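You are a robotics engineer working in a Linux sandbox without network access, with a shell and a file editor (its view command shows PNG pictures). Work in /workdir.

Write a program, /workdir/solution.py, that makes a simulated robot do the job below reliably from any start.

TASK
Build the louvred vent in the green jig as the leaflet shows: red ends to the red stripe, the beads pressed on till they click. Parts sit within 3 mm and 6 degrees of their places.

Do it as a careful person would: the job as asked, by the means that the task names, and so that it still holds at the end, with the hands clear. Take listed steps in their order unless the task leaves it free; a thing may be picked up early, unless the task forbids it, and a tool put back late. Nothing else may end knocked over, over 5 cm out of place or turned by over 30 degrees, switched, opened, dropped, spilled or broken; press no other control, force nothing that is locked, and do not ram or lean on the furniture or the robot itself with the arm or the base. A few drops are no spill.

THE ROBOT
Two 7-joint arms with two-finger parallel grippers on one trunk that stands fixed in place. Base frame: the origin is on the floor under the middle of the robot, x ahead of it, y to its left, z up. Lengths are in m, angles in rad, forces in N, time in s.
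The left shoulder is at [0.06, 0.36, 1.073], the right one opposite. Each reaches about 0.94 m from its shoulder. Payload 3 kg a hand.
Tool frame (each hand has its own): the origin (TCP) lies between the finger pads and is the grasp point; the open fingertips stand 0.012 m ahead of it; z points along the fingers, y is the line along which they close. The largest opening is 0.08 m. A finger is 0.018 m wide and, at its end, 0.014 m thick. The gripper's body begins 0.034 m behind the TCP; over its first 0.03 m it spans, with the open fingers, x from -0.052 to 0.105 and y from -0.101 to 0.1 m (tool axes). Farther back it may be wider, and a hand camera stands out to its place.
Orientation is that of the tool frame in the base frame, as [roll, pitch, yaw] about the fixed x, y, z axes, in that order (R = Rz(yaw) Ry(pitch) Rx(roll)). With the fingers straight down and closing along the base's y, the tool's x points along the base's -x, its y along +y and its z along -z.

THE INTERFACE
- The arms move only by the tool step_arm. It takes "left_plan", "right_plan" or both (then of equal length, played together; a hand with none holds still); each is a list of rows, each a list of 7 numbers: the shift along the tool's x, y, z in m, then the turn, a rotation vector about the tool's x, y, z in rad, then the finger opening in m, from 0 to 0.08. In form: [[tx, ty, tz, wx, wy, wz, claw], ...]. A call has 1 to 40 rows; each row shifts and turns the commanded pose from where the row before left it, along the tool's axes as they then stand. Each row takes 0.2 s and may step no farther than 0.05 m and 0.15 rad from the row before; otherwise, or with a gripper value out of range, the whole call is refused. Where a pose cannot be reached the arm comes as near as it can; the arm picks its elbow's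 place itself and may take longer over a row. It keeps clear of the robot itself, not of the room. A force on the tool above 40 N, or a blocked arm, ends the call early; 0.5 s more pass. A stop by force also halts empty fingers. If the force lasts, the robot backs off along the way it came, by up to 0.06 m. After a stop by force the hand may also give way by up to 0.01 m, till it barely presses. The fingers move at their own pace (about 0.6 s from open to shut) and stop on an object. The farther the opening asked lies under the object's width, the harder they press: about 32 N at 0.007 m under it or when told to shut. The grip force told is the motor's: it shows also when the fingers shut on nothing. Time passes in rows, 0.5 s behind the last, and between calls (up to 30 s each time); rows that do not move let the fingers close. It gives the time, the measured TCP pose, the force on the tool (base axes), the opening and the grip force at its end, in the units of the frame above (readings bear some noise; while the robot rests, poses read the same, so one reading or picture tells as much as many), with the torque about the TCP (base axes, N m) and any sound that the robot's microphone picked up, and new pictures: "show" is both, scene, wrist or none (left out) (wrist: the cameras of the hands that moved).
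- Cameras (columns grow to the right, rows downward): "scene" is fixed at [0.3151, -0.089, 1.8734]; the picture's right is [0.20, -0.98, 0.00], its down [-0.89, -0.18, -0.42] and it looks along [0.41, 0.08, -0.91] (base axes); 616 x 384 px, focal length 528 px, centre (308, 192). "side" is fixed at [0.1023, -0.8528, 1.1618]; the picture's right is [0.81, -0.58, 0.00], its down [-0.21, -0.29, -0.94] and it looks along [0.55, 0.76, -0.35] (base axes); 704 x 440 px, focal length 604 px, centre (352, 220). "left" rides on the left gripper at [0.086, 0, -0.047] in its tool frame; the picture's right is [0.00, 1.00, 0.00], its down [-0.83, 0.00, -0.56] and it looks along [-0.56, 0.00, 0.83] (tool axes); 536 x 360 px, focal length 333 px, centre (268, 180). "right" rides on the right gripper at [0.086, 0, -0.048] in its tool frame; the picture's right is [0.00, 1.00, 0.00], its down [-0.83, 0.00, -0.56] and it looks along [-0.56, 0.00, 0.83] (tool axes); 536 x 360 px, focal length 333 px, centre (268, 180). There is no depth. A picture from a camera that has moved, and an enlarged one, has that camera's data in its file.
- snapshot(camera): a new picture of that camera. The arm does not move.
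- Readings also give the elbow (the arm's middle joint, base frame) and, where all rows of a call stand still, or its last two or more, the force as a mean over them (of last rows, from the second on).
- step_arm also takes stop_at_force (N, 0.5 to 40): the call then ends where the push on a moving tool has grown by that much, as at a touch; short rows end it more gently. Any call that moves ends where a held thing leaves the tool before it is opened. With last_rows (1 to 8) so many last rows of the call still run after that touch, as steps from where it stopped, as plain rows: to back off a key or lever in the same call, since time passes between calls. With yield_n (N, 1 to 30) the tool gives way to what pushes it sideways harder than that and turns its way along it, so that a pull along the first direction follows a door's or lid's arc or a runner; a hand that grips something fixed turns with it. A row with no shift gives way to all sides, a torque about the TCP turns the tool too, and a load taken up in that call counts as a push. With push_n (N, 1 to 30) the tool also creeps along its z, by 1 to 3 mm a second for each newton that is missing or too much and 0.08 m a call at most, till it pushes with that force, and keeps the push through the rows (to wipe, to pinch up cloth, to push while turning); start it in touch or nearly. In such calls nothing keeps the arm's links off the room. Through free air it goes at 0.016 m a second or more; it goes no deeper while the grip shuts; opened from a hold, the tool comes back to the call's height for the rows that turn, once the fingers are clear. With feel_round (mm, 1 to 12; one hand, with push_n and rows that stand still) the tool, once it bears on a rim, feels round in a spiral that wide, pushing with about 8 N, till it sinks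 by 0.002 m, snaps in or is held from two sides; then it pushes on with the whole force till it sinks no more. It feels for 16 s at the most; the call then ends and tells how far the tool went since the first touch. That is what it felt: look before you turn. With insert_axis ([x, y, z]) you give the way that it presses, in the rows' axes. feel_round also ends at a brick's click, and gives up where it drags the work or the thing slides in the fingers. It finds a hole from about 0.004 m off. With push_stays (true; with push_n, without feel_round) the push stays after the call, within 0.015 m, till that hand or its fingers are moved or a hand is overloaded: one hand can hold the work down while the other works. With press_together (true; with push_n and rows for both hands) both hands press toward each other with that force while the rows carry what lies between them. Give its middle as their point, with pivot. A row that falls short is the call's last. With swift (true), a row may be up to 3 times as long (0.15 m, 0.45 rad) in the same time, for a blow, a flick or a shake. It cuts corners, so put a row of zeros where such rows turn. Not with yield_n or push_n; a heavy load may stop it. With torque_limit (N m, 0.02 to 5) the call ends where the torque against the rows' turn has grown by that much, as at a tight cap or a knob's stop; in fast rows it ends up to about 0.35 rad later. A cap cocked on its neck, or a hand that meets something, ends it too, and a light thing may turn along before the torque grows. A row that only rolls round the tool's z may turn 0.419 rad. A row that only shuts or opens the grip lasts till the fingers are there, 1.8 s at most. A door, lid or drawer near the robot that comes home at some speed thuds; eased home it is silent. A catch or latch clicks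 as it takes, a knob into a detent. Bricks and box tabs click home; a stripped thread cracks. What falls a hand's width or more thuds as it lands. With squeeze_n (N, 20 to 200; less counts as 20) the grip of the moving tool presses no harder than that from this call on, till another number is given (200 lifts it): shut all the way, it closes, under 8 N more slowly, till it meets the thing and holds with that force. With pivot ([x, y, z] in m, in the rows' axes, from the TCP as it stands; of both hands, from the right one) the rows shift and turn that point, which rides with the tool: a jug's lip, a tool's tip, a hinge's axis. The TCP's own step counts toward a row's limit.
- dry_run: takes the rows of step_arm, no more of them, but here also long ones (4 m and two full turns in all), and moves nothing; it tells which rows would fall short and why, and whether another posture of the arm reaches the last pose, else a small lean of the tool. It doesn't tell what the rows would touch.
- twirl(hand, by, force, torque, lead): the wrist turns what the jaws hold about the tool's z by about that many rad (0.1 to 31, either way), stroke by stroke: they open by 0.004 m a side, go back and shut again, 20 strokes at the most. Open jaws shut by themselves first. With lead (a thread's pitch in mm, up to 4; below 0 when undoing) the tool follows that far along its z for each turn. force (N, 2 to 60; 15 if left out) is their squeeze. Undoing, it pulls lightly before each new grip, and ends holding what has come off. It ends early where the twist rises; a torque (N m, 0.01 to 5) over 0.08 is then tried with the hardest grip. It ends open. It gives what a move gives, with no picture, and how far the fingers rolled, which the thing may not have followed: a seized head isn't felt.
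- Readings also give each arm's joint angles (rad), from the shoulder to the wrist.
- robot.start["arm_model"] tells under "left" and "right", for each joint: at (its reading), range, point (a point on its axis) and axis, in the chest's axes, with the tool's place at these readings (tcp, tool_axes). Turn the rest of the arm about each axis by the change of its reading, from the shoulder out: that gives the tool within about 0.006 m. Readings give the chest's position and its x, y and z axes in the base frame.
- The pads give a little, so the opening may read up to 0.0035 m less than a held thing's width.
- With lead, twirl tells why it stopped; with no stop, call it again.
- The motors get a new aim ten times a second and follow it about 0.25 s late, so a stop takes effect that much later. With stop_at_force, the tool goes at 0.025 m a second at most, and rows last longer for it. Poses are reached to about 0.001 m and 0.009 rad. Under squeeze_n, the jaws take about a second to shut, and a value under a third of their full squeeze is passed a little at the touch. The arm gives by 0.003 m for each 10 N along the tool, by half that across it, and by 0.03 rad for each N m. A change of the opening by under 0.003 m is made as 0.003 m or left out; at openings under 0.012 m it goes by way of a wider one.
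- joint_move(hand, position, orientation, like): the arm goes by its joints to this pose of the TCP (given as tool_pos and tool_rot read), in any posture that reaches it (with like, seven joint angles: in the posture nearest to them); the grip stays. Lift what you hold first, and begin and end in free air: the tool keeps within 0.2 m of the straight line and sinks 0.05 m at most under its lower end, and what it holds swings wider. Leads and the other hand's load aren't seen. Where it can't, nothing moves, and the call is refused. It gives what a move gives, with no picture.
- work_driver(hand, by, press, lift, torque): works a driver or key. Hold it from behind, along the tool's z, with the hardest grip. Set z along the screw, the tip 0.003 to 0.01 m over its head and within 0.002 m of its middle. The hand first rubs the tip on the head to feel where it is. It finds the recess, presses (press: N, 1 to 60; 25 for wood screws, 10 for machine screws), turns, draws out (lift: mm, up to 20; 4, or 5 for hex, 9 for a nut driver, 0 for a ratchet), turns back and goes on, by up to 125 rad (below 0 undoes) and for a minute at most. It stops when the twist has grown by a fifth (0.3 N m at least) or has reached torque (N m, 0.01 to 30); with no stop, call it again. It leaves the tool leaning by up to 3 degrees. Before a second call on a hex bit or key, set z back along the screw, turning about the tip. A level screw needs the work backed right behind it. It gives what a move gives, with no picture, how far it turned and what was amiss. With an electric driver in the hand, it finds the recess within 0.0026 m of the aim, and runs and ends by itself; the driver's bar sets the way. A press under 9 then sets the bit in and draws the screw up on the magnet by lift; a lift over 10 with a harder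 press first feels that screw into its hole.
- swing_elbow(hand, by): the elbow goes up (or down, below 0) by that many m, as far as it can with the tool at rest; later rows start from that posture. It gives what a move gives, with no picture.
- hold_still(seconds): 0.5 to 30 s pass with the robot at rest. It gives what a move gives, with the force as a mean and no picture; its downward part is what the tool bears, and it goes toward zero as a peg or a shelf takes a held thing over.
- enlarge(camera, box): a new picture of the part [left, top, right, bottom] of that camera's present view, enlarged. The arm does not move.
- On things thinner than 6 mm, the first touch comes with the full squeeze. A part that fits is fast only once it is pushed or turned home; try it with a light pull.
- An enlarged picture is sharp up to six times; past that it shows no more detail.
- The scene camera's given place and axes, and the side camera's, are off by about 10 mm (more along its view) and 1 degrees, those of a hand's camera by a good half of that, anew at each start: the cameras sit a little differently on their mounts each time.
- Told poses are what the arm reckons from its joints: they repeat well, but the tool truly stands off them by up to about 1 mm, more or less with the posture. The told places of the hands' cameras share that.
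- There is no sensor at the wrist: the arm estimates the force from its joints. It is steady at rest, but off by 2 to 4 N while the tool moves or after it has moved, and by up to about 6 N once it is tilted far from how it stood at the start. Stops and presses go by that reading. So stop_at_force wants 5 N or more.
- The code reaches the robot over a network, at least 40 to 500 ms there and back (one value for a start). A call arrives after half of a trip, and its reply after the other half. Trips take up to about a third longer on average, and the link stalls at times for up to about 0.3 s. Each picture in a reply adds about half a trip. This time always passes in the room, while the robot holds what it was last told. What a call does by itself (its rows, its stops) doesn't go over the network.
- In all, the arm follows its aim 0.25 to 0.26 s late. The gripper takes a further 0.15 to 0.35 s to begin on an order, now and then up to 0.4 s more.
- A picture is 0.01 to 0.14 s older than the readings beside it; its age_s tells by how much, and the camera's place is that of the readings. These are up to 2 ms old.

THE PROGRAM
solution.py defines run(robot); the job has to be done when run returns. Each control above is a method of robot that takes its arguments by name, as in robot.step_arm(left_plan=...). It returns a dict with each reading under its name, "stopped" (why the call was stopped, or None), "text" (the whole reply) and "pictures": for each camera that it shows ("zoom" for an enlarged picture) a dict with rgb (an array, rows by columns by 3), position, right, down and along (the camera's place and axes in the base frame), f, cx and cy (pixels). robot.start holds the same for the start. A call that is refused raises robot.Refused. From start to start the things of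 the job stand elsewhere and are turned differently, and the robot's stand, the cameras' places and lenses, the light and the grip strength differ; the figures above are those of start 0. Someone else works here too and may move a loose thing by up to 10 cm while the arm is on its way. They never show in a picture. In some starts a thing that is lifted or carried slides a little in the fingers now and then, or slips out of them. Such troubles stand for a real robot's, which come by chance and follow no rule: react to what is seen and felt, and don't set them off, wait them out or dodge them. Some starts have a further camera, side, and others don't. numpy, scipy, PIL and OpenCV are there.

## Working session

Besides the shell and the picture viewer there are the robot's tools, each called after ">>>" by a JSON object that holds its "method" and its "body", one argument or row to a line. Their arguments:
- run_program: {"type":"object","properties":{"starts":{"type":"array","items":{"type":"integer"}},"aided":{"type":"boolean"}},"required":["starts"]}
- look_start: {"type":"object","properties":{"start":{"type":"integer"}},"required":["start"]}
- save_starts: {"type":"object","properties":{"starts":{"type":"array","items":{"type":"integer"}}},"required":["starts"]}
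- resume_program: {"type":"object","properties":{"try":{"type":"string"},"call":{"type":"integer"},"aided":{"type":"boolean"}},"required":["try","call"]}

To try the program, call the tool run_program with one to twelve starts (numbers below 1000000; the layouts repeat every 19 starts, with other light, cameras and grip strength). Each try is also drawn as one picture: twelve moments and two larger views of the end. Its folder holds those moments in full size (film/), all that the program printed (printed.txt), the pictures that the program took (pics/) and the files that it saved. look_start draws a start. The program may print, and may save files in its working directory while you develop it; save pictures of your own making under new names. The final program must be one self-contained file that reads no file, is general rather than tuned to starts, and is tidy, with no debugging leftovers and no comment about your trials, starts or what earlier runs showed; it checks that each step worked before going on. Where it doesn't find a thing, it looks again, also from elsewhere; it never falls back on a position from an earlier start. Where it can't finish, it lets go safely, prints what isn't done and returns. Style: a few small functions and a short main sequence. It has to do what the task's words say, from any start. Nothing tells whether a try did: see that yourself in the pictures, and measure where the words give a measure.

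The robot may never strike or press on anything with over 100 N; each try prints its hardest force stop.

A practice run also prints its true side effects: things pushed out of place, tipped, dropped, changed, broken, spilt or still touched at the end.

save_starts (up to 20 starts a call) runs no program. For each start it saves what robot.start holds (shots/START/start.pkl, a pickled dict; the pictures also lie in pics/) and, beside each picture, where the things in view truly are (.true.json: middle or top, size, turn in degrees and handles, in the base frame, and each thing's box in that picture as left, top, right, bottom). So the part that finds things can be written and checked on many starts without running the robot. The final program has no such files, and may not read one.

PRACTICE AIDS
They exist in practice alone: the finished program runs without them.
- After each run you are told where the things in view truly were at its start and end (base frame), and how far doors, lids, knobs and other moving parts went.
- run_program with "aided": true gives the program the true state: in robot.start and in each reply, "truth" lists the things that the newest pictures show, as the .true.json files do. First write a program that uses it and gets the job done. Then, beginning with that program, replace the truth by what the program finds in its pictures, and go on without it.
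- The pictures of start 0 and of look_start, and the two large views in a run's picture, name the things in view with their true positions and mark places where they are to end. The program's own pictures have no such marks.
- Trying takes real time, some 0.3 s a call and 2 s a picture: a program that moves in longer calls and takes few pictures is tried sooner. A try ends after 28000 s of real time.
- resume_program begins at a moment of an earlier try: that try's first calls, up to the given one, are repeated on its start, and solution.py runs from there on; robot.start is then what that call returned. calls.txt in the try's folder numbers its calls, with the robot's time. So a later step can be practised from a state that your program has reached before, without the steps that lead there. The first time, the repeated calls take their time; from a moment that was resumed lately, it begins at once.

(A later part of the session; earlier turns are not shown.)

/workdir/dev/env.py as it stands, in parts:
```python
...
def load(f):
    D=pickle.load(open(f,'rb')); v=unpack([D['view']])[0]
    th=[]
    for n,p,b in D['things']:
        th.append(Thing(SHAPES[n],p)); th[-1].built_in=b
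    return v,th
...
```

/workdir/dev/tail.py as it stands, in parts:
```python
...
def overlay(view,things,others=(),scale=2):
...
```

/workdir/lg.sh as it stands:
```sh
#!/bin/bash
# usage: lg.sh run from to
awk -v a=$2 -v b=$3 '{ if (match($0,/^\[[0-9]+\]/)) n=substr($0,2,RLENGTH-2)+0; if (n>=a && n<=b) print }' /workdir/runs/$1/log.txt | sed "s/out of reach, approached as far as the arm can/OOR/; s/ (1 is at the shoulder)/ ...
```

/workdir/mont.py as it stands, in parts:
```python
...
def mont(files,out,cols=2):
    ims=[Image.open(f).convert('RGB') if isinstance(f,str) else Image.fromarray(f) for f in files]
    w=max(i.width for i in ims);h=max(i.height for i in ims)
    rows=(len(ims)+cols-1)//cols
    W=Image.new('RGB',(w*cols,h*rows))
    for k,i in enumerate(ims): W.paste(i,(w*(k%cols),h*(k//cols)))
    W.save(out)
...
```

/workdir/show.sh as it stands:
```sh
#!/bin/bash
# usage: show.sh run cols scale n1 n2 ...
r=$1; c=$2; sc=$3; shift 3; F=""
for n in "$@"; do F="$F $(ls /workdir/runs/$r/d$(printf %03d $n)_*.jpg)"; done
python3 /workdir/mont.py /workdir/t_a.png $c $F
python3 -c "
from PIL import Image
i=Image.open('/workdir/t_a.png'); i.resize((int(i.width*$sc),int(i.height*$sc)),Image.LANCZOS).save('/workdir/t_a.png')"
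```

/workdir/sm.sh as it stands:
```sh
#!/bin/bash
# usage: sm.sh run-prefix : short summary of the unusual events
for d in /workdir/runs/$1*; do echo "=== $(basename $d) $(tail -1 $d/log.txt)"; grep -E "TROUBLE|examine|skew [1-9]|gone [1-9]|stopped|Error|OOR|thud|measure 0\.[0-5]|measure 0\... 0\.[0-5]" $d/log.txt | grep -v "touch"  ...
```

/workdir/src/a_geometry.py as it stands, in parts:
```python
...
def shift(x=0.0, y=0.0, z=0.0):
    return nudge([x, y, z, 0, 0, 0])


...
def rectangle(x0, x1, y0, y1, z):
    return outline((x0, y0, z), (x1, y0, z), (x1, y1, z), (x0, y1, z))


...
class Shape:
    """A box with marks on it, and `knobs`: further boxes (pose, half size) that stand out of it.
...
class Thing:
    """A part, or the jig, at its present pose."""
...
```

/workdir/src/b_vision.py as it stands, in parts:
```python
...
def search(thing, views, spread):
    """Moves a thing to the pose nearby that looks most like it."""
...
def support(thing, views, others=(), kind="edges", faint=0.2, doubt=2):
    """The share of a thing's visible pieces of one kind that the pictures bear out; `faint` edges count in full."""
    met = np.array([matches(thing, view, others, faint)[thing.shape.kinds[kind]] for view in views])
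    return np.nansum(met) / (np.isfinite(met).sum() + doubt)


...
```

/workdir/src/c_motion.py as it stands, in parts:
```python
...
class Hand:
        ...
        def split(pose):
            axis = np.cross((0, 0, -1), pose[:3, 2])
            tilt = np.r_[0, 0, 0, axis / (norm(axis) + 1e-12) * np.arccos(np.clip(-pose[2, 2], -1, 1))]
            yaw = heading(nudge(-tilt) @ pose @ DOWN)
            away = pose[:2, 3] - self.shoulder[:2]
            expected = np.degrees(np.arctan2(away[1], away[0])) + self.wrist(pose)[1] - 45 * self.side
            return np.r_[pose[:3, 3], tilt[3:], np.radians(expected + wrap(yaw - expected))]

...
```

```bash
cd /workdir && python3 - <<'E'
import json,glob
for s in (0,8):
    seen={}
    for f in glob.glob(f'shots/{s}/pics/*.true.json'):
        for t in json.load(open(f))['things']: seen[(t['name'],tuple(t['centre']))]=t
    for t in seen.values(): print(s,{k:v for k,v in t.items() if k!='box'})
E
./sm.sh 027; ls runs/027_start46 | head -80
```

```text
0 {'name': 'near stile', 'centre': [0.811, -0.19, 0.751], 'size': [0.3, 0.022, 0.059], 'yaw': -170.0, 'tilt': 0, 'foot_top_z': [0.722, 0.781]}
0 {'name': 'far stile', 'centre': [0.755, -0.275, 0.751], 'size': [0.3, 0.022, 0.059], 'yaw': 1.0, 'tilt': 0, 'foot_top_z': [0.722, 0.781]}
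0 {'name': 'end rail', 'centre': [0.906, 0.091, 0.747], 'size': [0.016, 0.169, 0.05], 'yaw': 36.0, 'tilt': 0, 'foot_top_z': [0.722, 0.772]}
0 {'name': 'end rail', 'centre': [0.81, 0.398, 0.747], 'size': [0.016, 0.169, 0.05], 'yaw': -30.0, 'tilt': 0, 'foot_top_z': [0.722, 0.772]}
0 {'name': 'louvre slat', 'centre': [0.655, 0.455, 0.751], 'size': [0.006, 0.167, 0.047], 'yaw': -90.0, 'tilt': 0, 'foot_top_z': [0.728, 0.775]}
0 {'name': 'louvre slat', 'centre': [0.655, 0.419, 0.751], 'size': [0.006, 0.167, 0.047], 'yaw': -90.0, 'tilt': 0, 'foot_top_z': [0.728, 0.775]}
0 {'name': 'louvre slat', 'centre': [0.655, 0.383, 0.751], 'size': [0.006, 0.167, 0.047], 'yaw': -90.0, 'tilt': 0, 'foot_top_z': [0.728, 0.775]}
0 {'name': 'louvre slat', 'centre': [0.655, 0.347, 0.751], 'size': [0.006, 0.167, 0.047], 'yaw': -90.0, 'tilt': 0, 'foot_top_z': [0.728, 0.775]}
0 {'name': 'louvre slat', 'centre': [0.655, 0.311, 0.751], 'size': [0.006, 0.167, 0.047], 'yaw': -90.0, 'tilt': 0, 'foot_top_z': [0.728, 0.775]}
0 {'name': 'louvre slat', 'centre': [0.655, 0.275, 0.751], 'size': [0.006, 0.167, 0.047], 'yaw': -90.0, 'tilt': 0, 'foot_top_z': [0.728, 0.775]}
0 {'name': 'face bead', 'centre': [0.72, -0.322, 0.728], 'size': [0.3, 0.032, 0.013], 'yaw': 0.0, 'tilt': 0, 'foot_top_z': [0.722, 0.735]}
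0 {'name': 'face bead', 'centre': [0.788, -0.459, 0.728], 'size': [0.3, 0.032, 0.013], 'yaw': 36.0, 'tilt': 0, 'foot_top_z': [0.722, 0.735]}
8 {'name': 'near stile', 'centre': [0.834, -0.202, 0.751], 'size': [0.3, 0.022, 0.059], 'yaw': -169.0, 'tilt': 0, 'foot_top_z': [0.722, 0.781]}
8 {'name': 'far stile', 'centre': [0.865, -0.287, 0.751], 'size': [0.3, 0.022, 0.059], 'yaw': 173.0, 'tilt': 0, 'foot_top_z': [0.722, 0.781]}
8 {'name': 'end rail', 'centre': [0.916, 0.205, 0.747], 'size': [0.016, 0.169, 0.05], 'yaw': 141.0, 'tilt': 0, 'foot_top_z': [0.722, 0.772]}
8 {'name': 'end rail', 'centre': [0.834, 0.376, 0.747], 'size': [0.016, 0.169, 0.05], 'yaw': -119.0, 'tilt': 0, 'foot_top_z': [0.722, 0.772]}
8 {'name': 'louvre slat', 'centre': [0.655, 0.405, 0.751], 'size': [0.006, 0.167, 0.047], 'yaw': -90.0, 'tilt': 0, 'foot_top_z': [0.728, 0.775]}
8 {'name': 'louvre slat', 'centre': [0.655, 0.369, 0.751], 'size': [0.006, 0.167, 0.047], 'yaw': -90.0, 'tilt': 0, 'foot_top_z': [0.728, 0.775]}
8 {'name': 'louvre slat', 'centre': [0.655, 0.333, 0.751], 'size': [0.006, 0.167, 0.047], 'yaw': -90.0, 'tilt': 0, 'foot_top_z': [0.728, 0.775]}
8 {'name': 'louvre slat', 'centre': [0.655, 0.297, 0.751], 'size': [0.006, 0.167, 0.047], 'yaw': -90.0, 'tilt': 0, 'foot_top_z': [0.728, 0.775]}
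8 {'name': 'louvre slat', 'centre': [0.655, 0.261, 0.751], 'size': [0.006, 0.167, 0.047], 'yaw': -90.0, 'tilt': 0, 'foot_top_z': [0.728, 0.775]}
8 {'name': 'louvre slat', 'centre': [0.655, 0.225, 0.751], 'size': [0.006, 0.167, 0.047], 'yaw': -90.0, 'tilt': 0, 'foot_top_z': [0.728, 0.775]}
8 {'name': 'face bead', 'centre': [0.765, -0.364, 0.728], 'size': [0.3, 0.032, 0.013], 'yaw': 2.0, 'tilt': 0, 'foot_top_z': [0.722, 0.735]}
8 {'name': 'face bead', 'centre': [0.806, -0.481, 0.728], 'size': [0.3, 0.032, 0.013], 'yaw': -176.0, 'tilt': 0, 'foot_top_z': [0.722, 0.735]}
=== 027_start38 [806] END t=1886
[89]   measure 0.57 1.00 err [0.51 -0.16 -0.56 | -0.04 0.01 -0.01] in hand [-0.72 -0.24 -1.25 | 0.01 0.10 -0.03]
[94]   examine 0.74 0.74 in hand [-0.29 1.79 -1.52 | -0.11 0.12 0.03]
[97]   measure 0.57 1.00 err [1.08 -0.08 -0.88 | -0.04 0.03 -0.00] in hand [0.24 -1.31 0.13 | 0.05 0.02 -0.10]
[101]   examine 0.73 0.74 in hand [-0.53 0.04 -0.39 | -0.08 0.01 0.10]
[104]   measure 0.29 1.00 err [1.15 -0.11 -1.08 | -0.05 0.05 0.00] in hand [-0.25 -0.64 0.58 | 0.02 -0.05 -0.02]
[108]   examine 0.71 0.70 in hand [0.30 0.18 -0.11 | -0.08 0.15 0.03]
[112]   measure 0.25 1.00 err [1.05 -0.43 -1.15 | -0.02 0.04 -0.07] in hand [-0.56 -1.07 0.04 | 0.04 0.12 -0.07]
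[117]   examine 0.73 0.70 in hand [0.28 -0.27 0.42 | -0.07 0.07 0.09]
[120]   measure 0.25 1.00 err [0.74 -0.51 -1.52 | -0.06 0.07 -0.03] in hand [-0.31 -0.28 -0.08 | 0.02 -0.12 -0.06]
[124]   examine 0.75 0.74 in hand [0.33 0.48 -0.48 | 0.06 -0.36 -0.20]
[127]   measure 0.50 0.67 err [0.81 -0.38 -0.97 | -0.07 0.11 -0.03] in hand [-1.29 -0.83 0.08 | 0.03 0.24 0.00]
[131]   examine 0.73 0.74 in hand [-0.78 -0.15 -0.35 | -0.03 0.15 0.00]
[135]   measure 0.25 1.00 err [0.07 -0.55 -0.94 | -0.06 0.11 -0.08] in hand [-0.46 -0.89 -0.08 | 0.03 0.09 -0.07]
[135] TROUBLE the near stile does not go in
[212] pick left end rail 62/10/+/23 skew 10 open 48
[223]   examine 0.78 0.67 in hand [-0.33 -1.12 4.62 | -0.00 0.12 0.03]
[411]   measure 0.75 0.37 err [0.00 -0.00 -0.00 | -0.00 0.00 -0.00] in hand [4.50 0.27 -0.42 | 0.03 0.23 -0.07]
[416]   examine 0.89 0.61 in hand [0.53 -1.23 -0.70 | 0.35 0.21 0.03]
[419]   measure 0.62 0.17 err [1.11 -0.18 -1.74 | -0.03 -0.02 -0.03] in hand [4.10 0.95 0.02 | 0.06 0.15 -0.30]
[423]   examine 0.89 0.63 in hand [2.37 -1.72 -0.34 | 0.17 -0.17 -0.45]
[426]   measure 0.71 0.55 err [2.17 -1.26 -3.29 | -0.05 -0.06 -0.04] in hand [8.94 0.70 -0.56 | -0.01 -0.03 -0.23]
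[430]   examine 0.86 0.61 in hand [1.39 -1.31 -0.77 | 0.03 0.01 0.03]
[445]   examine 0.87 0.67 in hand [-6.61 -0.90 -0.16 | 0.10 0.10 -0.01]
[449]   measure 0.54 0.49 err [4.14 -1.31 -5.08 | 0.12 -0.24 -0.12] in hand [5.83 0.43 -0.48 | 0.03 -0.17 -0.12]
[454]   examine 0.84 0.61 in hand [1.64 -0.83 -0.80 | -0.06 0.03 0.03]
[458]   measure 0.50 0.49 err [4.18 -1.57 -6.50 | 0.16 -0.27 -0.10] in hand [-0.36 0.75 0.48 | 0.07 -0.43 -0.23]
[462]   examine 0.88 0.57 in hand [0.33 -0.72 0.20 | -0.12 0.07 0.08]
[465]   measure 0.47 0.56 err [4.83 -1.86 -5.85 | 0.13 -0.27 -0.08] in hand [6.17 -0.06 -0.13 | 0.00 0.11 0.02]
[465] TROUBLE the bead does not go in
[514]   examine 0.93 0.57 in hand [-3.70 -4.25 -0.83 | 0.19 -0.36 -0.03]
[517]   measure 0.57 0.52 err [1.91 0.54 -2.38 | 0.07 0.00 -0.04] in hand [9.73 0.43 -0.50 | -0.00 -0.02 -0.10]
[521]   examine 0.94 0.66 in hand [1.83 -0.10 -0.79 | -0.33 0.03 0.04]
[524]   measure 0.60 0.32 err [3.79 -0.34 -5.09 | 0.00 -0.00 -0.02] in hand [8.34 0.03 -0.07 | 0.05 -0.20 -0.02]
[528]   examine 0.84 0.57 in hand [2.90 -1.45 -0.28 | 0.16 0.05 -0.02]
[531]   measure 0.60 0.49 err [3.81 -0.43 -6.20 | 0.03 -0.06 0.04] in hand [5.41 0.87 0.10 | 0.06 -0.31 -0.24]
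[535]   examine 0.85 0.57 in hand [0.37 -2.34 -0.07 | 0.07 -0.21 -0.44]
[538]   measure 0.56 0.28 err [5.80 -1.68 -6.13 | 0.09 0.01 -0.01] in hand [5.41 0.01 -0.58 | 0.03 0.16 -0.02]
[542]   examine 0.96 0.67 in hand [1.29 -0.54 0.00 | 0.03 0.19 -0.01]
[556]   examine 0.95 0.53 in hand [2.00 -1.37 0.03 | 0.05 0.13 -0.51]
[559]   measure 0.78 0.57 err [6.91 -3.69 -10.54 | 0.18 0.03 -0.20] in hand [3.50 0.66 -0.90 | 0.05 -0.14 -0.19]
[559] TROUBLE the bead does not go in
[604]   examine 0.89 0.63 in hand [-4.65 -1.54 0.24 | 0.33 0.02 -0.08]
[620]   examine 0.90 0.57 in hand [-2.98 -3.93 -1.40 | -0.31 -0.10 0.91]
[624]   measure 0.61 0.45 err [3.93 -0.72 -3.56 | 0.04 -0.07 -0.02] in hand [9.26 0.09 -0.75 | 0.04 -0.36 -0.03]
[625] TROUBLE the bead slipped out of the right hand
[646] parts 12 [('bead', '[787.8 -459.0 727.9 | -0.10 0.01 36.08]'), ('bead', '[635.6 69.8 786.9 | 0.73 -0.02 175.27]')] gone 1
[656]   measure 0.79 0.57 err [-0.90 0.33 0.95 | -0.09 -0.02 -0.10] in hand [2.51 -0.12 0.25 | 0.01 0.26 -0.02]
[660]   examine 0.71 0.20 in hand [-0.03 -0.24 1.11 | -0.15 0.31 -0.02]
[675]   examine 0.93 0.70 in hand [-51.05 -2.00 4.11 | 0.55 2.54 -0.63]
[690]   examine 0.91 0.61 in hand [0.71 0.14 -0.25 | -0.01 -0.17 -0.03]
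[707]    ! ['stopped in row 13 (left hand): the force on the tool passed its limit at 100 N (the readings are from after the stop); the commanded pose is now the measured
[710]    ! ['stopped in row 14 (left hand): the force on the tool passed its limit at 77 N (the readings are from after the stop); the commanded pose is now the measured 
[719] TROUBLE the bead does not click
[748]    ! ['stopped in row 14 (left hand): the force on the tool passed its limit at 66 N (the readings are from after the stop); the commanded pose is now the measured 
[760] TROUBLE the bead does not click
[800] TROUBLE the bead does not click
[800] TROUBLE Traceback (most recent call last):
=== 027_start41 [371] END t=704
[79]   examine 0.75 0.71 in hand [-1.30 0.06 0.04 | -0.08 -0.00 0.02]
[119] pick left end rail 50/10/+/18 skew 20 open 52
[132]   examine 0.75 1.00 in hand [1.30 0.05 2.94 | 0.03 0.08 -0.01]
[216]   examine 0.85 1.00 in hand [-1.44 0.03 -0.23 | 0.01 -0.04 -0.00]
=== 027_start46 [313] END t=624
[67]   examine 0.83 0.71 in hand [0.18 -0.84 -0.76 | -0.08 0.27 0.03]
[131] pick left end rail -50/0/-/17 skew 20 open 52
[144]   examine 0.91 1.00 in hand [-0.85 -0.02 4.04 | 0.04 -0.38 -0.00]
[195]    ! ['stopped in row 5 (left hand): the held thing left the tool; the commanded pose is now the measured one']
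[195] TROUBLE the slat slipped out of the left hand
[214] parts 12 [('bead', '[806.0 -481.1 728.1 | -0.01 0.02 4.02]'), ('bead', '[765.3 -364.4 728.1 | -0.05 -0.02 1.84]'), ('slat', '[653.9 332.7 751.1 | 0.09 -0.09 0.33]')
[214] pick left slat 75/10/+/0 skew 15 open 80
[217]    ! ['stopped in row 2 (left hand): the force on the tool passed its limit at 56 N (the readings are from after the stop); the commanded pose is now the measured o
[217] TROUBLE the left hand was stopped in row 2 (left hand): the force on the tool passed its limit at 56 N (the readings are from after the stop); the commanded pose is
[236] parts 12 [('bead', '[805.7 -481.1 728.1 | 0.01 0.00 4.04]'), ('bead', '[765.0 -364.5 728.1 | -0.04 0.01 1.82]'), ('slat', '[655.0 296.9 751.1 | -0.01 -0.10 0.21]'),
[236] pick left slat 75/10/+/-0 skew 15 open 80
[241] TROUBLE the left hand falls short
[264] parts 12 [('bead', '[806.2 -480.8 728.1 | 0.01 0.00 4.06]'), ('bead', '[765.3 -364.1 728.1 | -0.04 -0.09 1.82]'), ('slat', '[654.0 295.9 751.1 | -0.01 -0.12 0.13]')
[266] TROUBLE the slat is no longer where it was
[285] parts 12 [('bead', '[805.8 -480.9 728.1 | 0.01 -0.04 4.05]'), ('bead', '[765.0 -364.1 728.1 | -0.04 -0.12 1.79]'), ('slat', '[654.3 296.4 751.1 | -0.07 -0.16 0.29]'
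[287] TROUBLE the slat is no longer where it was
[306] parts 12 [('bead', '[805.4 -480.7 728.1 | 0.04 -0.08 4.00]'), ('bead', '[764.8 -364.2 728.1 | -0.03 -0.08 1.78]'), ('slat', '[654.8 297.0 751.1 | -0.06 -0.16 0.23]'
[308] TROUBLE the slat is no longer where it was
[308] TROUBLE Traceback (most recent call last):
=== 027_start49 [428] END t=810
[54]   measure 0.35 0.67 err [0.00 0.08 -0.83 | -0.05 0.01 -0.01] in hand [-1.79 -0.37 -1.37 | 0.01 -0.01 -0.18]
[58]   examine 0.85 0.53 in hand [-2.63 0.76 -4.66 | 0.05 3.95 -0.24]
[120] pick left end rail -50/-10/-/18 skew 20 open 52
[131]   examine 0.69 1.00 in hand [-1.67 0.13 4.98 | -0.03 -0.02 -0.01]
[178]    ! ['stopped in row 4 (left hand): the held thing left the tool; the commanded pose is now the measured one']
[178] TROUBLE the slat slipped out of the left hand
[217]   examine 0.88 1.00 in hand [-1.83 0.13 0.26 | 0.02 1.29 0.07]
[275]   measure 0.75 0.50 err [0.19 0.46 -0.45 | 0.06 -0.07 -0.12] in hand [-0.26 0.05 -0.29 | -0.10 0.30 0.15]
[279]   examine 0.86 1.00 in hand [-1.94 -1.64 -1.32 | -0.01 3.76 0.05]
=== 027_start51 [390] END t=726
[71]   examine 0.86 0.74 in hand [-0.07 -0.51 -0.05 | -0.03 0.09 -0.10]
[99]   examine 0.77 0.74 in hand [-0.93 0.99 -1.74 | -0.05 0.32 -0.31]
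[139] pick left end rail 50/10/+/18 skew 20 open 52
[152]   examine 0.74 1.00 in hand [-0.22 0.02 4.58 | -0.03 -0.46 0.06]
=== 027_start53 [357] END t=733
=== 027_start56 [404] END t=767
[126]   examine 0.85 1.00 in hand [-0.13 -1.13 2.95 | 0.01 2.78 0.03]
[142] pick left end rail -38/0/-/17 skew 20 open 52
[153]   examine 0.80 1.00 in hand [-0.75 0.63 3.04 | 0.04 0.31 0.00]
=== 027_start59 [452] END t=931
[77]   examine 0.77 0.74 in hand [-0.91 1.07 -1.10 | -0.10 -0.04 0.06]
[119] pick left end rail 62/0/+/17 skew 10 open 48
[131]   examine 0.68 0.50 in hand [1.08 -0.57 1.54 | 0.04 -0.35 -0.02]
[169]    ! ['stopped in row 4 (left hand): the held thing left the tool; the commanded pose is now the measured one']
[169] TROUBLE the slat slipped out of the left hand
[188] parts 12 [('bead', '[695.9 -647.7 728.1 | 0.01 -0.06 176.99]'), ('bead', '[729.5 -516.1 728.1 | 0.04 -0.10 171.50]'), ('slat', '[653.6 220.2 751.1 | 0.10 -0.03 0.09
[210]   examine 0.96 1.00 in hand [-1.72 -0.76 -1.00 | 0.02 2.37 0.00]
[238]    ! ['stopped in row 4 (right hand): the held thing left the tool; the commanded pose is now the measured one']
[238] TROUBLE the slat slipped out of the right hand
[316]   measure 0.79 0.50 err [0.61 0.09 -0.13 | -0.03 -0.08 -0.02] in hand [0.31 -1.01 -0.77 | -0.38 0.14 -0.26]
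[321]   examine 0.90 1.00 in hand [-0.72 -1.82 -0.95 | -0.01 2.52 0.00]
calls.txt
d001_pick.jpg
d001_pick.pkl
d002_measure.jpg
d002_measure.pkl
d003_sight.jpg
d003_sight.pkl
d004_sight.jpg
d004_sight.pkl
d005_examine.jpg
d005_examine.pkl
d006_measure.jpg
d006_measure.pkl
d007_sight.jpg
d007_sight.pkl
d008_sight.jpg
d008_sight.pkl
d009_inspect.jpg
d009_inspect.pkl
d010_pick.jpg
d010_pick.pkl
d011_measure.jpg
d011_measure.pkl
d012_sight.jpg
d012_sight.pkl
d013_sight.jpg
d013_sight.pkl
d014_inspect.jpg
d014_inspect.pkl
d015_pick.jpg
d015_pick.pkl
d016_measure.jpg
d016_measure.pkl
d017_sight.jpg
d017_sight.pkl
d018_sight.jpg
d018_sight.pkl
d019_inspect.jpg
d019_inspect.pkl
d020_pick.jpg
d020_pick.pkl
d021_examine.jpg
d021_examine.pkl
d022_measure.jpg
d022_measure.pkl
d023_sight.jpg
d023_sight.pkl
d024_sight.jpg
d024_sight.pkl
d025_inspect.jpg
d025_inspect.pkl
d026_pick.jpg
d026_pick.pkl
d027_measure.jpg
d027_measure.pkl
d028_sight.jpg
d028_sight.pkl
d029_sight.jpg
d029_sight.pkl
d030_inspect.jpg
d030_inspect.pkl
d031_pick.jpg
d031_pick.pkl
d032_survey.jpg
d032_survey.pkl
d033_survey.jpg
d033_survey.pkl
d034_survey.jpg
d034_survey.pkl
d035_survey.jpg
d035_survey.pkl
d036_survey.jpg
d036_survey.pkl
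d037_survey.jpg
d037_survey.pkl
d038_pick.jpg
d038_pick.pkl
d039_survey.jpg
d039_survey.pkl
d040_survey.jpg
```

>>> {"method": "run_program", "body": {
  "starts": [38,46]
}}

```text
start 38: the program ran to its end; ended at 1019 s after 453 calls; force stops 0; side effects: none; picture: runs/031_start38/film.png
truly, at the start (base frame, m): near stile middle [0.811, -0.19, 0.751], turned -170.0 degrees; far stile middle [0.755, -0.275, 0.751], turned 1.0 degrees; end rail middle [0.906, 0.091, 0.747], turned 36.0 degrees; end rail middle [0.81, 0.398, 0.747], turned -30.0 degrees; louvre slat middle [0.655, 0.455, 0.751], turned -90.0 degrees; louvre slat middle [0.655, 0.419, 0.751], turned -90.0 degrees; louvre slat middle [0.655, 0.383, 0.751], turned -90.0 degrees; louvre slat middle [0.655, 0.347, 0.751], turned -90.0 degrees; louvre slat middle [0.655, 0.311, 0.751], turned -90.0 degrees; louvre slat middle [0.655, 0.275, 0.751], turned -90.0 degrees; face bead middle [0.72, -0.322, 0.728], turned 0.0 degrees; face bead middle [0.788, -0.459, 0.728], turned 36.0 degrees
truly, at the end (base frame, m): near stile middle [0.622, 0.051, 0.761], turned -90.0 degrees; far stile middle [0.798, 0.051, 0.761], turned -90.0 degrees; end rail middle [0.71, -0.084, 0.757], turned 90.0 degrees; end rail middle [0.71, 0.184, 0.757], turned -90.0 degrees; louvre slat middle [0.709, 0.141, 0.76], turned -90.0 degrees; louvre slat middle [0.709, 0.105, 0.76], turned -90.0 degrees; louvre slat middle [0.71, 0.069, 0.76], turned -90.0 degrees; louvre slat middle [0.711, 0.033, 0.76], turned -90.0 degrees; louvre slat middle [0.71, -0.003, 0.76], turned -90.0 degrees; louvre slat middle [0.71, -0.039, 0.76], turned -90.0 degrees; face bead middle [0.802, 0.051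, 0.789], turned 90.0 degrees; face bead middle [0.618, 0.051, 0.789], turned 90.0 degrees
built 12 t=1019

start 46: the program ran to its end; ended at 1003 s after 472 calls; force stops 0; side effects: none; picture: runs/031_start46/film.png
truly, at the start (base frame, m): near stile middle [0.834, -0.202, 0.751], turned -169.0 degrees; far stile middle [0.865, -0.287, 0.751], turned 173.0 degrees; end rail middle [0.916, 0.205, 0.747], turned 141.0 degrees; end rail middle [0.834, 0.376, 0.747], turned -119.0 degrees; louvre slat middle [0.655, 0.405, 0.751], turned -90.0 degrees; louvre slat middle [0.655, 0.369, 0.751], turned -90.0 degrees; louvre slat middle [0.655, 0.333, 0.751], turned -90.0 degrees; louvre slat middle [0.655, 0.297, 0.751], turned -90.0 degrees; louvre slat middle [0.655, 0.261, 0.751], turned -90.0 degrees; louvre slat middle [0.655, 0.225, 0.751], turned -90.0 degrees; face bead middle [0.765, -0.364, 0.728], turned 2.0 degrees; face bead middle [0.806, -0.481, 0.728], turned -176.0 degrees
truly, at the end (base frame, m): near stile middle [0.622, 0.001, 0.761], turned -90.0 degrees; far stile middle [0.798, 0.001, 0.761], turned -90.0 degrees; end rail middle [0.709, -0.134, 0.757], turned 90.0 degrees; end rail middle [0.71, 0.134, 0.757], turned -90.0 degrees; louvre slat middle [0.709, 0.091, 0.76], turned -90.0 degrees; louvre slat middle [0.711, 0.055, 0.76], turned -90.0 degrees; louvre slat middle [0.71, 0.019, 0.76], turned -90.0 degrees; louvre slat middle [0.71, -0.017, 0.76], turned -90.0 degrees; louvre slat middle [0.709, -0.053, 0.76], turned 90.0 degrees; louvre slat middle [0.711, -0.089, 0.76], turned -90.0 degrees; face bead middle [0.802, 0.001, 0.789], turned -90.0 degrees; face bead middle [0.618, 0.001, 0.789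], turned -90.0 degrees
Trouble: the near stile slipped out of the right hand.
Trouble: the bead slipped out of the right hand.
built 12 t=1003
```

```bash
cd /workdir && ./sm.sh 031 200
```

```text
=== 031_start38 [453] END t=1019
[98]   examine 0.71 0.89 in hand [1.19 0.52 2.42 | -0.03 -0.88 0.25]
[114]   examine 0.75 0.88 in hand [1.28 -0.36 0.38 | -0.06 -0.17 -0.07]
[181] pick left end rail 62/10/+/23 skew 10 open 48
[192]   examine 0.78 0.85 in hand [-0.11 -0.93 3.34 | -0.01 0.15 0.04]
[400]   examine 0.81 0.77 in hand [1.30 -0.33 -0.47 | -0.00 -0.35 0.11]
=== 031_start46 [472] END t=1003
[78]    ! ['stopped in row 3 (right hand): the held thing left the tool; the commanded pose is now the measured one']
[78] TROUBLE the near stile slipped out of the right hand
[97] parts 11 [('bead', '[765.1 -364.0 728.0 | -0.07 0.00 1.79]'), ('bead', '[805.6 -480.8 728.0 | -0.02 0.06 4.01]'), ('end rail', '[914.5 205.8 746.5 | -0.61 0.10 51.42]'), ('end rail', '[833.4 375.
[122]   examine 0.87 0.49 in hand [1.24 -0.01 0.30 | -0.48 -0.14 -0.05]
[124]   examine 0.86 0.50 in hand [1.34 0.09 0.33 | -0.46 -0.07 -0.08]
[126]   examine 0.87 0.56 in hand [1.25 0.13 0.26 | -0.55 -0.11 -0.06]
[175] pick left end rail -50/0/-/17 skew 20 open 52
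[187]   examine 0.91 1.00 in hand [0.16 -0.34 1.90 | 0.03 0.06 -0.01]
[383]   measure 0.50 1.00 err [0.80 0.81 -0.20 | 0.09 0.03 -0.10] in hand [-1.60 -0.01 0.24 | -0.01 0.58 -0.05]
[388]   examine 0.92 0.72 in hand [-3.37 -2.06 -4.73 | 0.46 3.20 0.42]
[389] TROUBLE the bead slipped out of the right hand
[412] parts 12 [('bead', '[805.8 -481.1 728.0 | -0.00 0.01 3.94]'), ('bead', '[674.8 4.8 787.7 | -0.24 0.10 177.76]')] gone 1
```

```bash
cd /workdir && ls runs/031_start46/*.jpg | tr '\n' ' ' | sed 's#runs/031_start46/##g'; cat dev/env.py; cat t4.py; cat mont.py
```

```text
d001_pick.jpg d002_measure.jpg d003_sight.jpg d004_sight.jpg d005_inspect.jpg d006_pick.jpg d007_measure.jpg d008_survey.jpg d009_survey.jpg d010_survey.jpg d011_survey.jpg d012_survey.jpg d013_survey.jpg d014_survey.jpg d015_survey.jpg d016_survey.jpg d017_survey.jpg d018_survey.jpg d019_survey.jpg d020_pick.jpg d021_examine.jpg d022_examine.jpg d023_examine.jpg d024_measure.jpg d025_sight.jpg d026_sight.jpg d027_inspect.jpg d028_pick.jpg d029_measure.jpg d030_sight.jpg d031_sight.jpg d032_inspect.jpg d033_pick.jpg d034_examine.jpg d035_measure.jpg d036_sight.jpg d037_sight.jpg d038_inspect.jpg d039_pick.jpg d040_measure.jpg d041_sight.jpg d042_sight.jpg d043_inspect.jpg d044_pick.jpg d045_measure.jpg d046_sight.jpg d047_sight.jpg d048_inspect.jpg d049_pick.jpg d050_measure.jpg d051_sight.jpg d052_sight.jpg d053_inspect.jpg d054_pick.jpg d055_measure.jpg d056_sight.jpg d057_sight.jpg d058_inspect.jpg d059_pick.jpg d060_measure.jpg d061_measure.jpg d062_sight.jpg d063_sight.jpg d064_inspect.jpg d065_pick.jpg d066_measure.jpg d067_sight.jpg d068_sight.jpg d069_inspect.jpg d070_pick.jpg d071_measure.jpg d072_examine.jpg d073_survey.jpg d074_survey.jpg d075_survey.jpg d076_survey.jpg d077_survey.jpg d078_survey.jpg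 d079_pick.jpg d080_measure.jpg d081_sight.jpg d082_sight.jpg d083_inspect.jpg d084_pick.jpg d085_measure.jpg d086_sight.jpg d087_sight.jpg d088_inspect.jpg import glob,json,sys
sys.path.insert(0,'/workdir')
exec(''.join(open(f).read() for f in sorted(glob.glob('/workdir/src/*.py')))+open('/workdir/dev/tail.py').read())
from PIL import Image
from mont import mont
from dev.truth import *
def load_pic(f):
    d=json.load(open(f[:-4]+'.json')); d['rgb']=np.array(Image.open(f).convert('RGB')); return d
def own_fingers(p,g=0.08):
    T=frame(*(p[k] for k in ("right","down","along","position")))@inv(LENS@turn('z',90))
    return hand_boxes(T,g)[:6]
def true_things(s):
    """Things at their true start poses."""
    out=[]
    for t in truth(s):
        n=t['name']; yaw=t['yaw']
        sh={'near stile':NEAR_STILE,'far stile':FAR_STILE,'end rail':RAIL,'louvre slat':SLAT,'face bead':BEAD}.get(n)
        if sh is None: continue
        z={RAIL:0.747,SLAT:0.7515,BEAD:0.7285}.get(sh,0.747)
        out.append(Thing(sh,shift(*t['centre'][:2],z)@turn('z',yaw+90*(sh in(RAIL,SLAT)))))
    return out
def true_jig(s): return Thing(JIG,shift(0.71,jig_y(s),0.731)@turn('z',-90))

class Stub:
    def __init__(s,n): s.start=pickle.load(open(f'/workdir/shots/{n%19}/start.pkl','rb'))
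def stub_cell(n,parts=True):
    c=Cell(Stub(n)); c.jig=true_jig(n); c.table=0.722; c.parts=true_things(n) if parts else []
    return c
def load(f):
    D=pickle.load(open(f,'rb')); v=unpack([D['view']])[0]
    th=[]
    for n,p,b in D['things']:
        th.append(Thing(SHAPES[n],p)); th[-1].built_in=b
    return v,th
def tool_of(v): return v.told@inv(LENS@turn('z',90))
def nearest_part(v,th,down=0): return min((t for t in th[1:] if not t.built_in),key=lambda t:norm(t.pose[:3,3]-(tool_of(v)[:3,3]-down*UP)))
from dev.env import *
import os,time
DEBUG=len(sys.argv)>1
def surveys(r):
    fs=sorted(glob.glob(f'runs/{r}/d*_survey.pkl')); return [fs[i:i+6] for i in range(0,len(fs),6)]
cases=[('026_start40',0),('026_start40',1),('026_start40',2),('026_start52',0),('026_start52',1),('027_start38',3),('027_start46',0),('027_start46',2)]
ims=[]
for r,k in cases:
    if len(sys.argv)>1 and f'{r[-2:]}.{k}' not in sys.argv: continue
    fs=surveys(r)[k]; Ds=[pickle.load(open(f,'rb')) for f in fs]; views=unpack([D['view'] for D in Ds]); th=load(fs[0])[1]
    c=stub_cell(int(r[-2:]),False); c.jig=th[0]; c.table=th[0].pose[2,3]-FOOT; c.parts=th[1:-1]; old=th[-1]; c.lost=[old]; t=time.time()
    shape=NEAR_STILE if 'stile' in old.shape.name else old.shape
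    redetect(c,shape,views) if 'redetect' in globals() else [detect(c,shape,views,roll) for roll in (0,90,None) if missing(c,shape)]
    p=c.parts[-1] if len(c.parts)==12 else None
    print(r,k,old.shape.name,fmt(old.pose),'->',p and fmt(p.pose),p and 'sup %.2f lik %.2f'%(support(p,views,c.things(p)),likeness(p.shape,p.pose[None],views)[0]),'%.0fs'%(time.time()-t),flush=True)
    p=p or old
    v=min(views,key=lambda v:norm(v.project(p.pose[None,:3,3])[0]-v.centre)); u,w=(2*np.clip(v.project(p.pose[None,:3,3])[0],100,v.size-100)).astype(int)
    ims.append(cv2.resize(overlay(v,[p],c.things(),2)[w-200:w+200,u-200:u+200],(320,320),interpolation=cv2.INTER_AREA))
ims+=[ims[0]*0]*(-len(ims)%4)
Image.fromarray(np.vstack([np.hstack(ims[i:i+4]) for i in range(0,len(ims),4)])).save('t_a.png')
import sys
from PIL import Image
def mont(files,out,cols=2):
    ims=[Image.open(f).convert('RGB') if isinstance(f,str) else Image.fromarray(f) for f in files]
    w=max(i.width for i in ims);h=max(i.height for i in ims)
    rows=(len(ims)+cols-1)//cols
    W=Image.new('RGB',(w*cols,h*rows))
    for k,i in enumerate(ims): W.paste(i,(w*(k%cols),h*(k//cols)))
    W.save(out)
if __name__=='__main__':
    mont(sys.argv[3:],sys.argv[1],int(sys.argv[2]))
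```

```bash
cd /workdir && ./show.sh 031_start46 2 0.7 44 65 73 74 && grep -n "parts 11\|parts 12\|gone" runs/031_start46/log.txt | cut -c1-900
```

```text
1:[45] parts 12 [] gone 0
20:[97] parts 11 [('bead', '[765.1 -364.0 728.0 | -0.07 0.00 1.79]'), ('bead', '[805.6 -480.8 728.0 | -0.02 0.06 4.01]'), ('end rail', '[914.5 205.8 746.5 | -0.61 0.10 51.42]'), ('end rail', '[833.4 375.6 746.5 | -0.64 -0.04 151.38]'), ('slat', '[653.6 368.6 751.0 | 0.02 -0.03 0.08]'), ('slat', '[653.7 404.6 751.0 | 0.01 0.03 -0.00]'), ('slat', '[653.7 332.7 751.0 | 0.00 -0.04 0.13]'), ('slat', '[654.2 296.6 751.0 | -0.06 -0.01 0.10]'), ('slat', '[654.0 260.8 751.0 | -0.02 0.04 -0.04]'), ('slat', '[654.2 224.8 751.0 | -0.11 -0.02 0.01]')] gone 1
21:[111] parts 12 [('bead', '[765.1 -364.3 728.0 | -0.06 0.02 1.78]'), ('bead', '[805.7 -481.2 728.0 | -0.00 0.05 3.98]'), ('end rail', '[915.6 206.3 746.5 | -0.70 0.07 51.47]'), ('end rail', '[834.4 376.4 746.6 | -0.55 -0.05 151.18]'), ('slat', '[654.8 369.5 751.0 | -0.01 -0.05 0.07]'), ('slat', '[654.6 405.4 751.0 | -0.05 0.02 0.06]'), ('slat', '[654.7 333.5 751.0 | -0.07 -0.06 0.08]'), ('slat', '[654.6 297.5 751.0 | -0.09 -0.03 0.09]'), ('slat', '[654.5 261.6 751.0 | 0.02 0.01 0.06]'), ('slat', '[655.1 225.6 751.0 | -0.12 -0.04 0.10]'), ('near stile', '[570.7 -2.6 741.5 | 113.22 -0.17 -89.86]')] gone 0
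134:[412] parts 12 [('bead', '[805.8 -481.1 728.0 | -0.00 0.01 3.94]'), ('bead', '[674.8 4.8 787.7 | -0.24 0.10 177.76]')] gone 1
```

View /workdir/t_a.png

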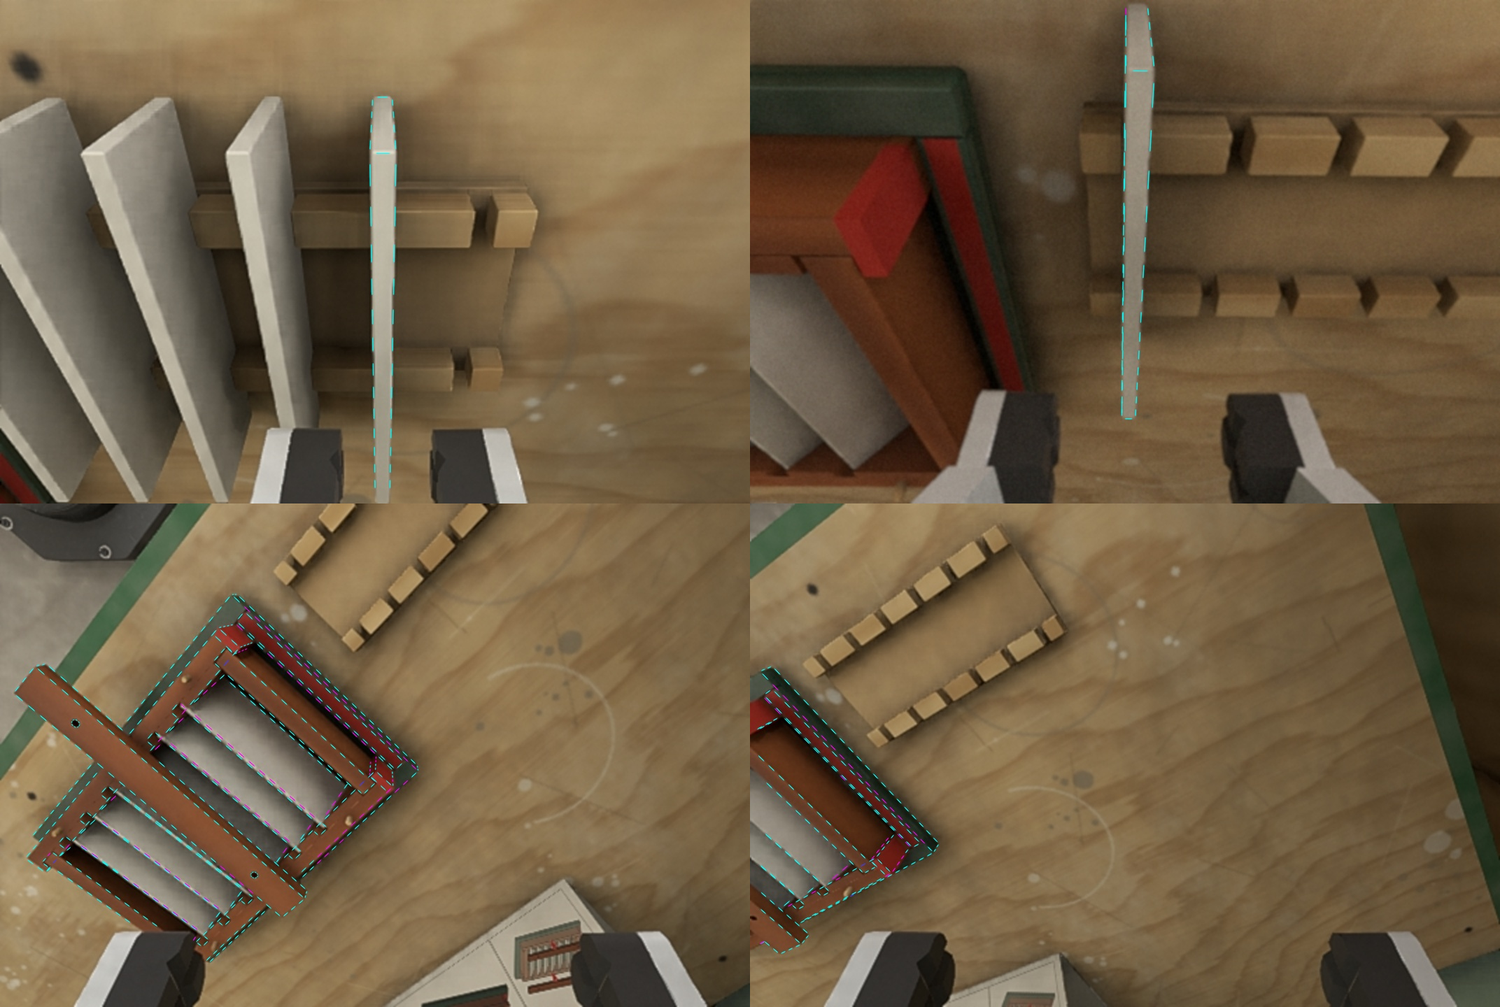

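```bash
cd /workdir && cat > t5.py <<'E'
from dev.env import *
r='runs/031_start46/'
views=[load(glob.glob(r+'d%03d_*.pkl'%n)[0])[0] for n in (73,74,75,65)]
def model(a,w,h,L):
    m=[]
    for s in (-1,1):
        m+=rectangle(s*a-w,s*a+w,-L,L,h)
    return m
best=[]
for h in np.arange(0.016,0.034,0.002):
  for a in np.arange(0.032,0.046,0.001):
    for w in (0.005,0.006,0.007):
        sh=Shape('rack',(2*(a+w),0.22,0.0001),'wood',marks=model(a,w,h,0.11))
        t=Thing(sh,shift(0.6545,0.315,0.722))
        sc=support(t,views,[],'marks',1)
        best.append((sc,h,a,w))
best.sort(reverse=True); print(best[:6])
_,h,a,w=best[0]
sh=Shape('rack',(2*(a+w),0.22,0.0001),'wood',marks=model(a,w,h,0.11)); t=Thing(sh,shift(0.6545,0.315,0.722))
mont([overlay(v,[t],[],2)[::,::] for v in (views[1],views[3])],'t_a.png',2)
i=Image.open('t_a.png'); i.resize((i.width*2//3,i.height*2//3),Image.LANCZOS).save('t_a.png')
E
python3 t5.py
```

```text
[(np.float64(0.49102083701713417), np.float64(0.02600000000000001), np.float64(0.03900000000000001), 0.007), (np.float64(0.4747386660451203), np.float64(0.02800000000000001), np.float64(0.03900000000000001), 0.007), (np.float64(0.4601707146281287), np.float64(0.020000000000000004), np.float64(0.04000000000000001), 0.007), (np.float64(0.45275679728044665), np.float64(0.024000000000000007), np.float64(0.03900000000000001), 0.007), (np.float64(0.4519550615734707), np.float64(0.018000000000000002), np.float64(0.03900000000000001), 0.007), (np.float64(0.44842605466499486), np.float64(0.018000000000000002), np.float64(0.04000000000000001), 0.007)]
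```

View /workdir/t_a.png

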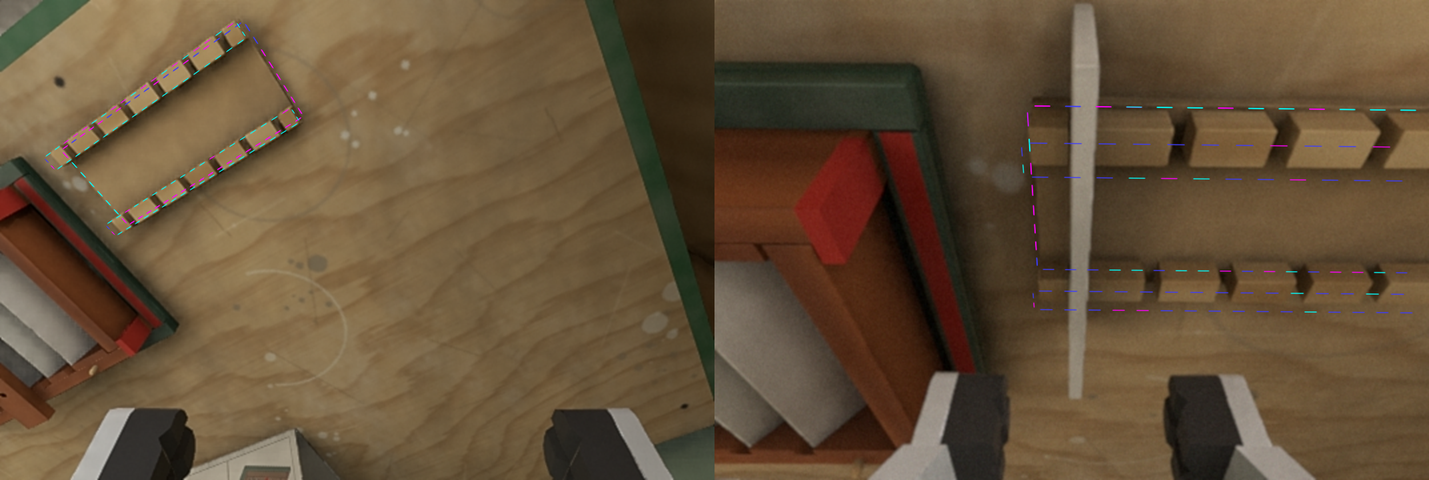

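```bash
cd /workdir && ./lg.sh 027_start38 688 762 | cut -c1-330; sed -n '700,712p' runs/027_start38/calls.txt | cut -c1-400; grep -n "100 N\|77 N\|66 N" runs/027_start38/log.txt | cut -c1-700
```

```text
[690]   examine 0.91 0.61 in hand [0.71 0.14 -0.25 | -0.01 -0.17 -0.03]
[693]   measure 0.86 0.80 err [0.38 -0.05 0.51 | -0.09 -0.36 -0.31] in hand [0.40 0.90 -0.28 | -0.05 -1.16 0.23]
[695]   sight err [-0.47 0.38 0.83 | -0.04 -0.33 -0.25] kept 17/21, 8/8
[697]   lined up [-0.70 -0.06 -0.24 | -0.24 -0.04 -0.00]
[698]   started [-0.74 -0.69 0.14 | -0.13 -0.39 0.10] [-3.6  0.4  5.2]
[699]   sight err [-0.66 0.21 0.88 | -0.05 -0.32 -0.23] kept 17/21, 8/8
[699]   in [-0.65 -0.50 0.02 | -0.14 -0.38 0.09] short 0.0 [-3.6  0.4  5.2]
[705]   inspect 0.90 0.90 [-1.18 -0.36 -0.04 | 1.09 0.26 0.37]
[707]    ! ['stopped in row 13 (left hand): the force on the tool passed its limit at 100 N (the readings are from after the stop); the commanded pose is now the measured one']
[707]   pushed left from 0.6 to 2.6 [-3.3 -1.6  3.9]
[710]    ! ['stopped in row 14 (left hand): the force on the tool passed its limit at 77 N (the readings are from after the stop); the commanded pose is now the measured one']
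[710]   pushed left from 0.6 to 2.7 [-2.8 -0.8  3.9]
[714]    ! ['stopped in row 21 (left hand): touch']
[714]   pushed left from 0.6 to 2.6 [-3.7 -0.7  2.3]
[718]    ! ['stopped in row 21 (left hand): touch']
[718]   pushed left from 0.6 to 4.1 [-2.6  0.2  3.9]
[719] TROUBLE the bead does not click
[742] parts 12 [('bead', '[787.7 -459.2 727.9 | -0.10 -0.01 36.05]'), ('bead', '[802.2 49.8 787.8 | 1.12 0.08 89.93]')] gone 0
[746]   inspect 0.90 0.90 [-0.35 -0.42 -0.30 | 0.88 0.19 -0.05]
[748]    ! ['stopped in row 14 (left hand): the force on the tool passed its limit at 66 N (the readings are from after the stop); the commanded pose is now the measured one']
[748]   pushed left from 0.2 to 2.8 [-3.1 -0.8  1.7]
[751]    ! ['stopped in row 20 (left hand): touch']
[751]   pushed left from 0.2 to 2.7 [-3.1  0.2  4. ]
[755]    ! ['stopped in row 21 (left hand): touch']
[755]   pushed left from 0.2 to 2.6 [-3.3 -0.6  4.1]
[759]    ! ['stopped in row 21 (left hand): touch']
[759]   pushed left from 0.2 to 4.0 [-3.7  0.8  2.9]
[760] TROUBLE the bead does not click
700 1639.5 s step_arm
701 1641.7 s step_arm
702 1646.2 s step_arm
703 1646.5 s snapshot
704 1650.1 s step_arm
705 1650.5 s snapshot
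706 1655.4 s step_arm
707 1658.8 s step_arm
708 1660.1 s step_arm
709 1661.9 s step_arm
710 1665.6 s step_arm
711 1666.9 s step_arm
712 1668.2 s step_arm
229:[707]    ! ['stopped in row 13 (left hand): the force on the tool passed its limit at 100 N (the readings are from after the stop); the commanded pose is now the measured one']
231:[710]    ! ['stopped in row 14 (left hand): the force on the tool passed its limit at 77 N (the readings are from after the stop); the commanded pose is now the measured one']
240:[748]    ! ['stopped in row 14 (left hand): the force on the tool passed its limit at 66 N (the readings are from after the stop); the commanded pose is now the measured one']
```

```bash
cd /workdir && python3 - <<'E'
import glob,re
out=[]
for f in sorted(glob.glob('runs/02[4-9]*/log.txt')+glob.glob('runs/03*/log.txt')):
    L=open(f).read().split('\n'); k=-1;o=[]
    for i,l in enumerate(L):
        m=re.search(r'== step (\d+)',l)
        if m: k=int(m.group(1))
        if k>=10 and 'inspect' in l: o.append('I'+re.search(r'\[(\S+ \S+ \S+) \| (\S+)',l[8:]).group(1).split()[2]+'/'+re.search(r'\| (\S+)',l).group(1))
        if k>=10 and 'pushed' in l: o.append('P'+re.search(r'from (\S+) to (\S+)',l).group(1)+'>'+re.search(r'from (\S+) to (\S+)',l).group(2))
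        if k>=10 and ('snap' in l or 'click' in l): o.append('*')
    print(f[5:17],' '.join(o))
E
```

```text
025_start35/ 
026_start40/ I0.34/1.04 * P1.2>0.8 I0.61/0.70 * P1.4>1.1
026_start43/ I-0.09/-0.82 * P0.5>2.5 I0.57/1.13 * P1.5>0.5
026_start44/ I0.82/-2.16 * P2.3>0.3 I0.78/-0.73 * P1.6>0.9
026_start52/ I0.91/0.02 * P2.7>2.6 I1.03/1.22 * P1.6>-0.0
026_start54/ I0.78/-0.46 * P2.2>3.7 I0.35/1.15 P1.1>2.4 * P1.1>1.0
026_start55/ I0.98/-0.75 * P2.5>3.7 I0.82/0.77 P1.6>3.5 * P1.6>2.0
027_start38/ I-0.04/1.09 P0.6>2.6 P0.6>2.7 P0.6>2.6 P0.6>4.1 * I-0.30/0.88 P0.2>2.8 P0.2>2.7 P0.2>2.6 P0.2>4.0 * I-0.41/0.82 P0.4>2.6 P0.4>2.8 P0.4>2.8 P0.4>4.2 *
027_start41/ I0.50/0.36 * P1.5>1.7 I0.96/0.17 * P1.6>1.2
027_start46/ 
027_start49/ I0.37/-0.74 * P1.5>2.3 I0.51/1.13 * P0.9>0.8
027_start51/ I0.50/0.79 * P2.3>1.4 I1.12/0.46 * P2.2>0.6
027_start53/ I0.28/-1.61 * P2.0>0.8 I0.48/1.26 P2.0>2.6 * P2.0>1.5
027_start56/ I0.86/0.59 P1.9>4.3 * P1.9>3.1 I0.42/0.99 P1.3>2.5 * P1.3>1.2
027_start59/ I0.11/1.56 P1.2>2.1 * P1.2>1.1 I0.96/-0.83 * P2.8>1.0
029_start38/ 
030_start38/ 
031_start38/ I0.30/-0.32 * P1.3>2.8 I0.40/-1.50 * P1.5>1.2
031_start46/ I0.70/-0.70 * P0.8>2.2 I0.53/0.12 * P1.1>0.1
```

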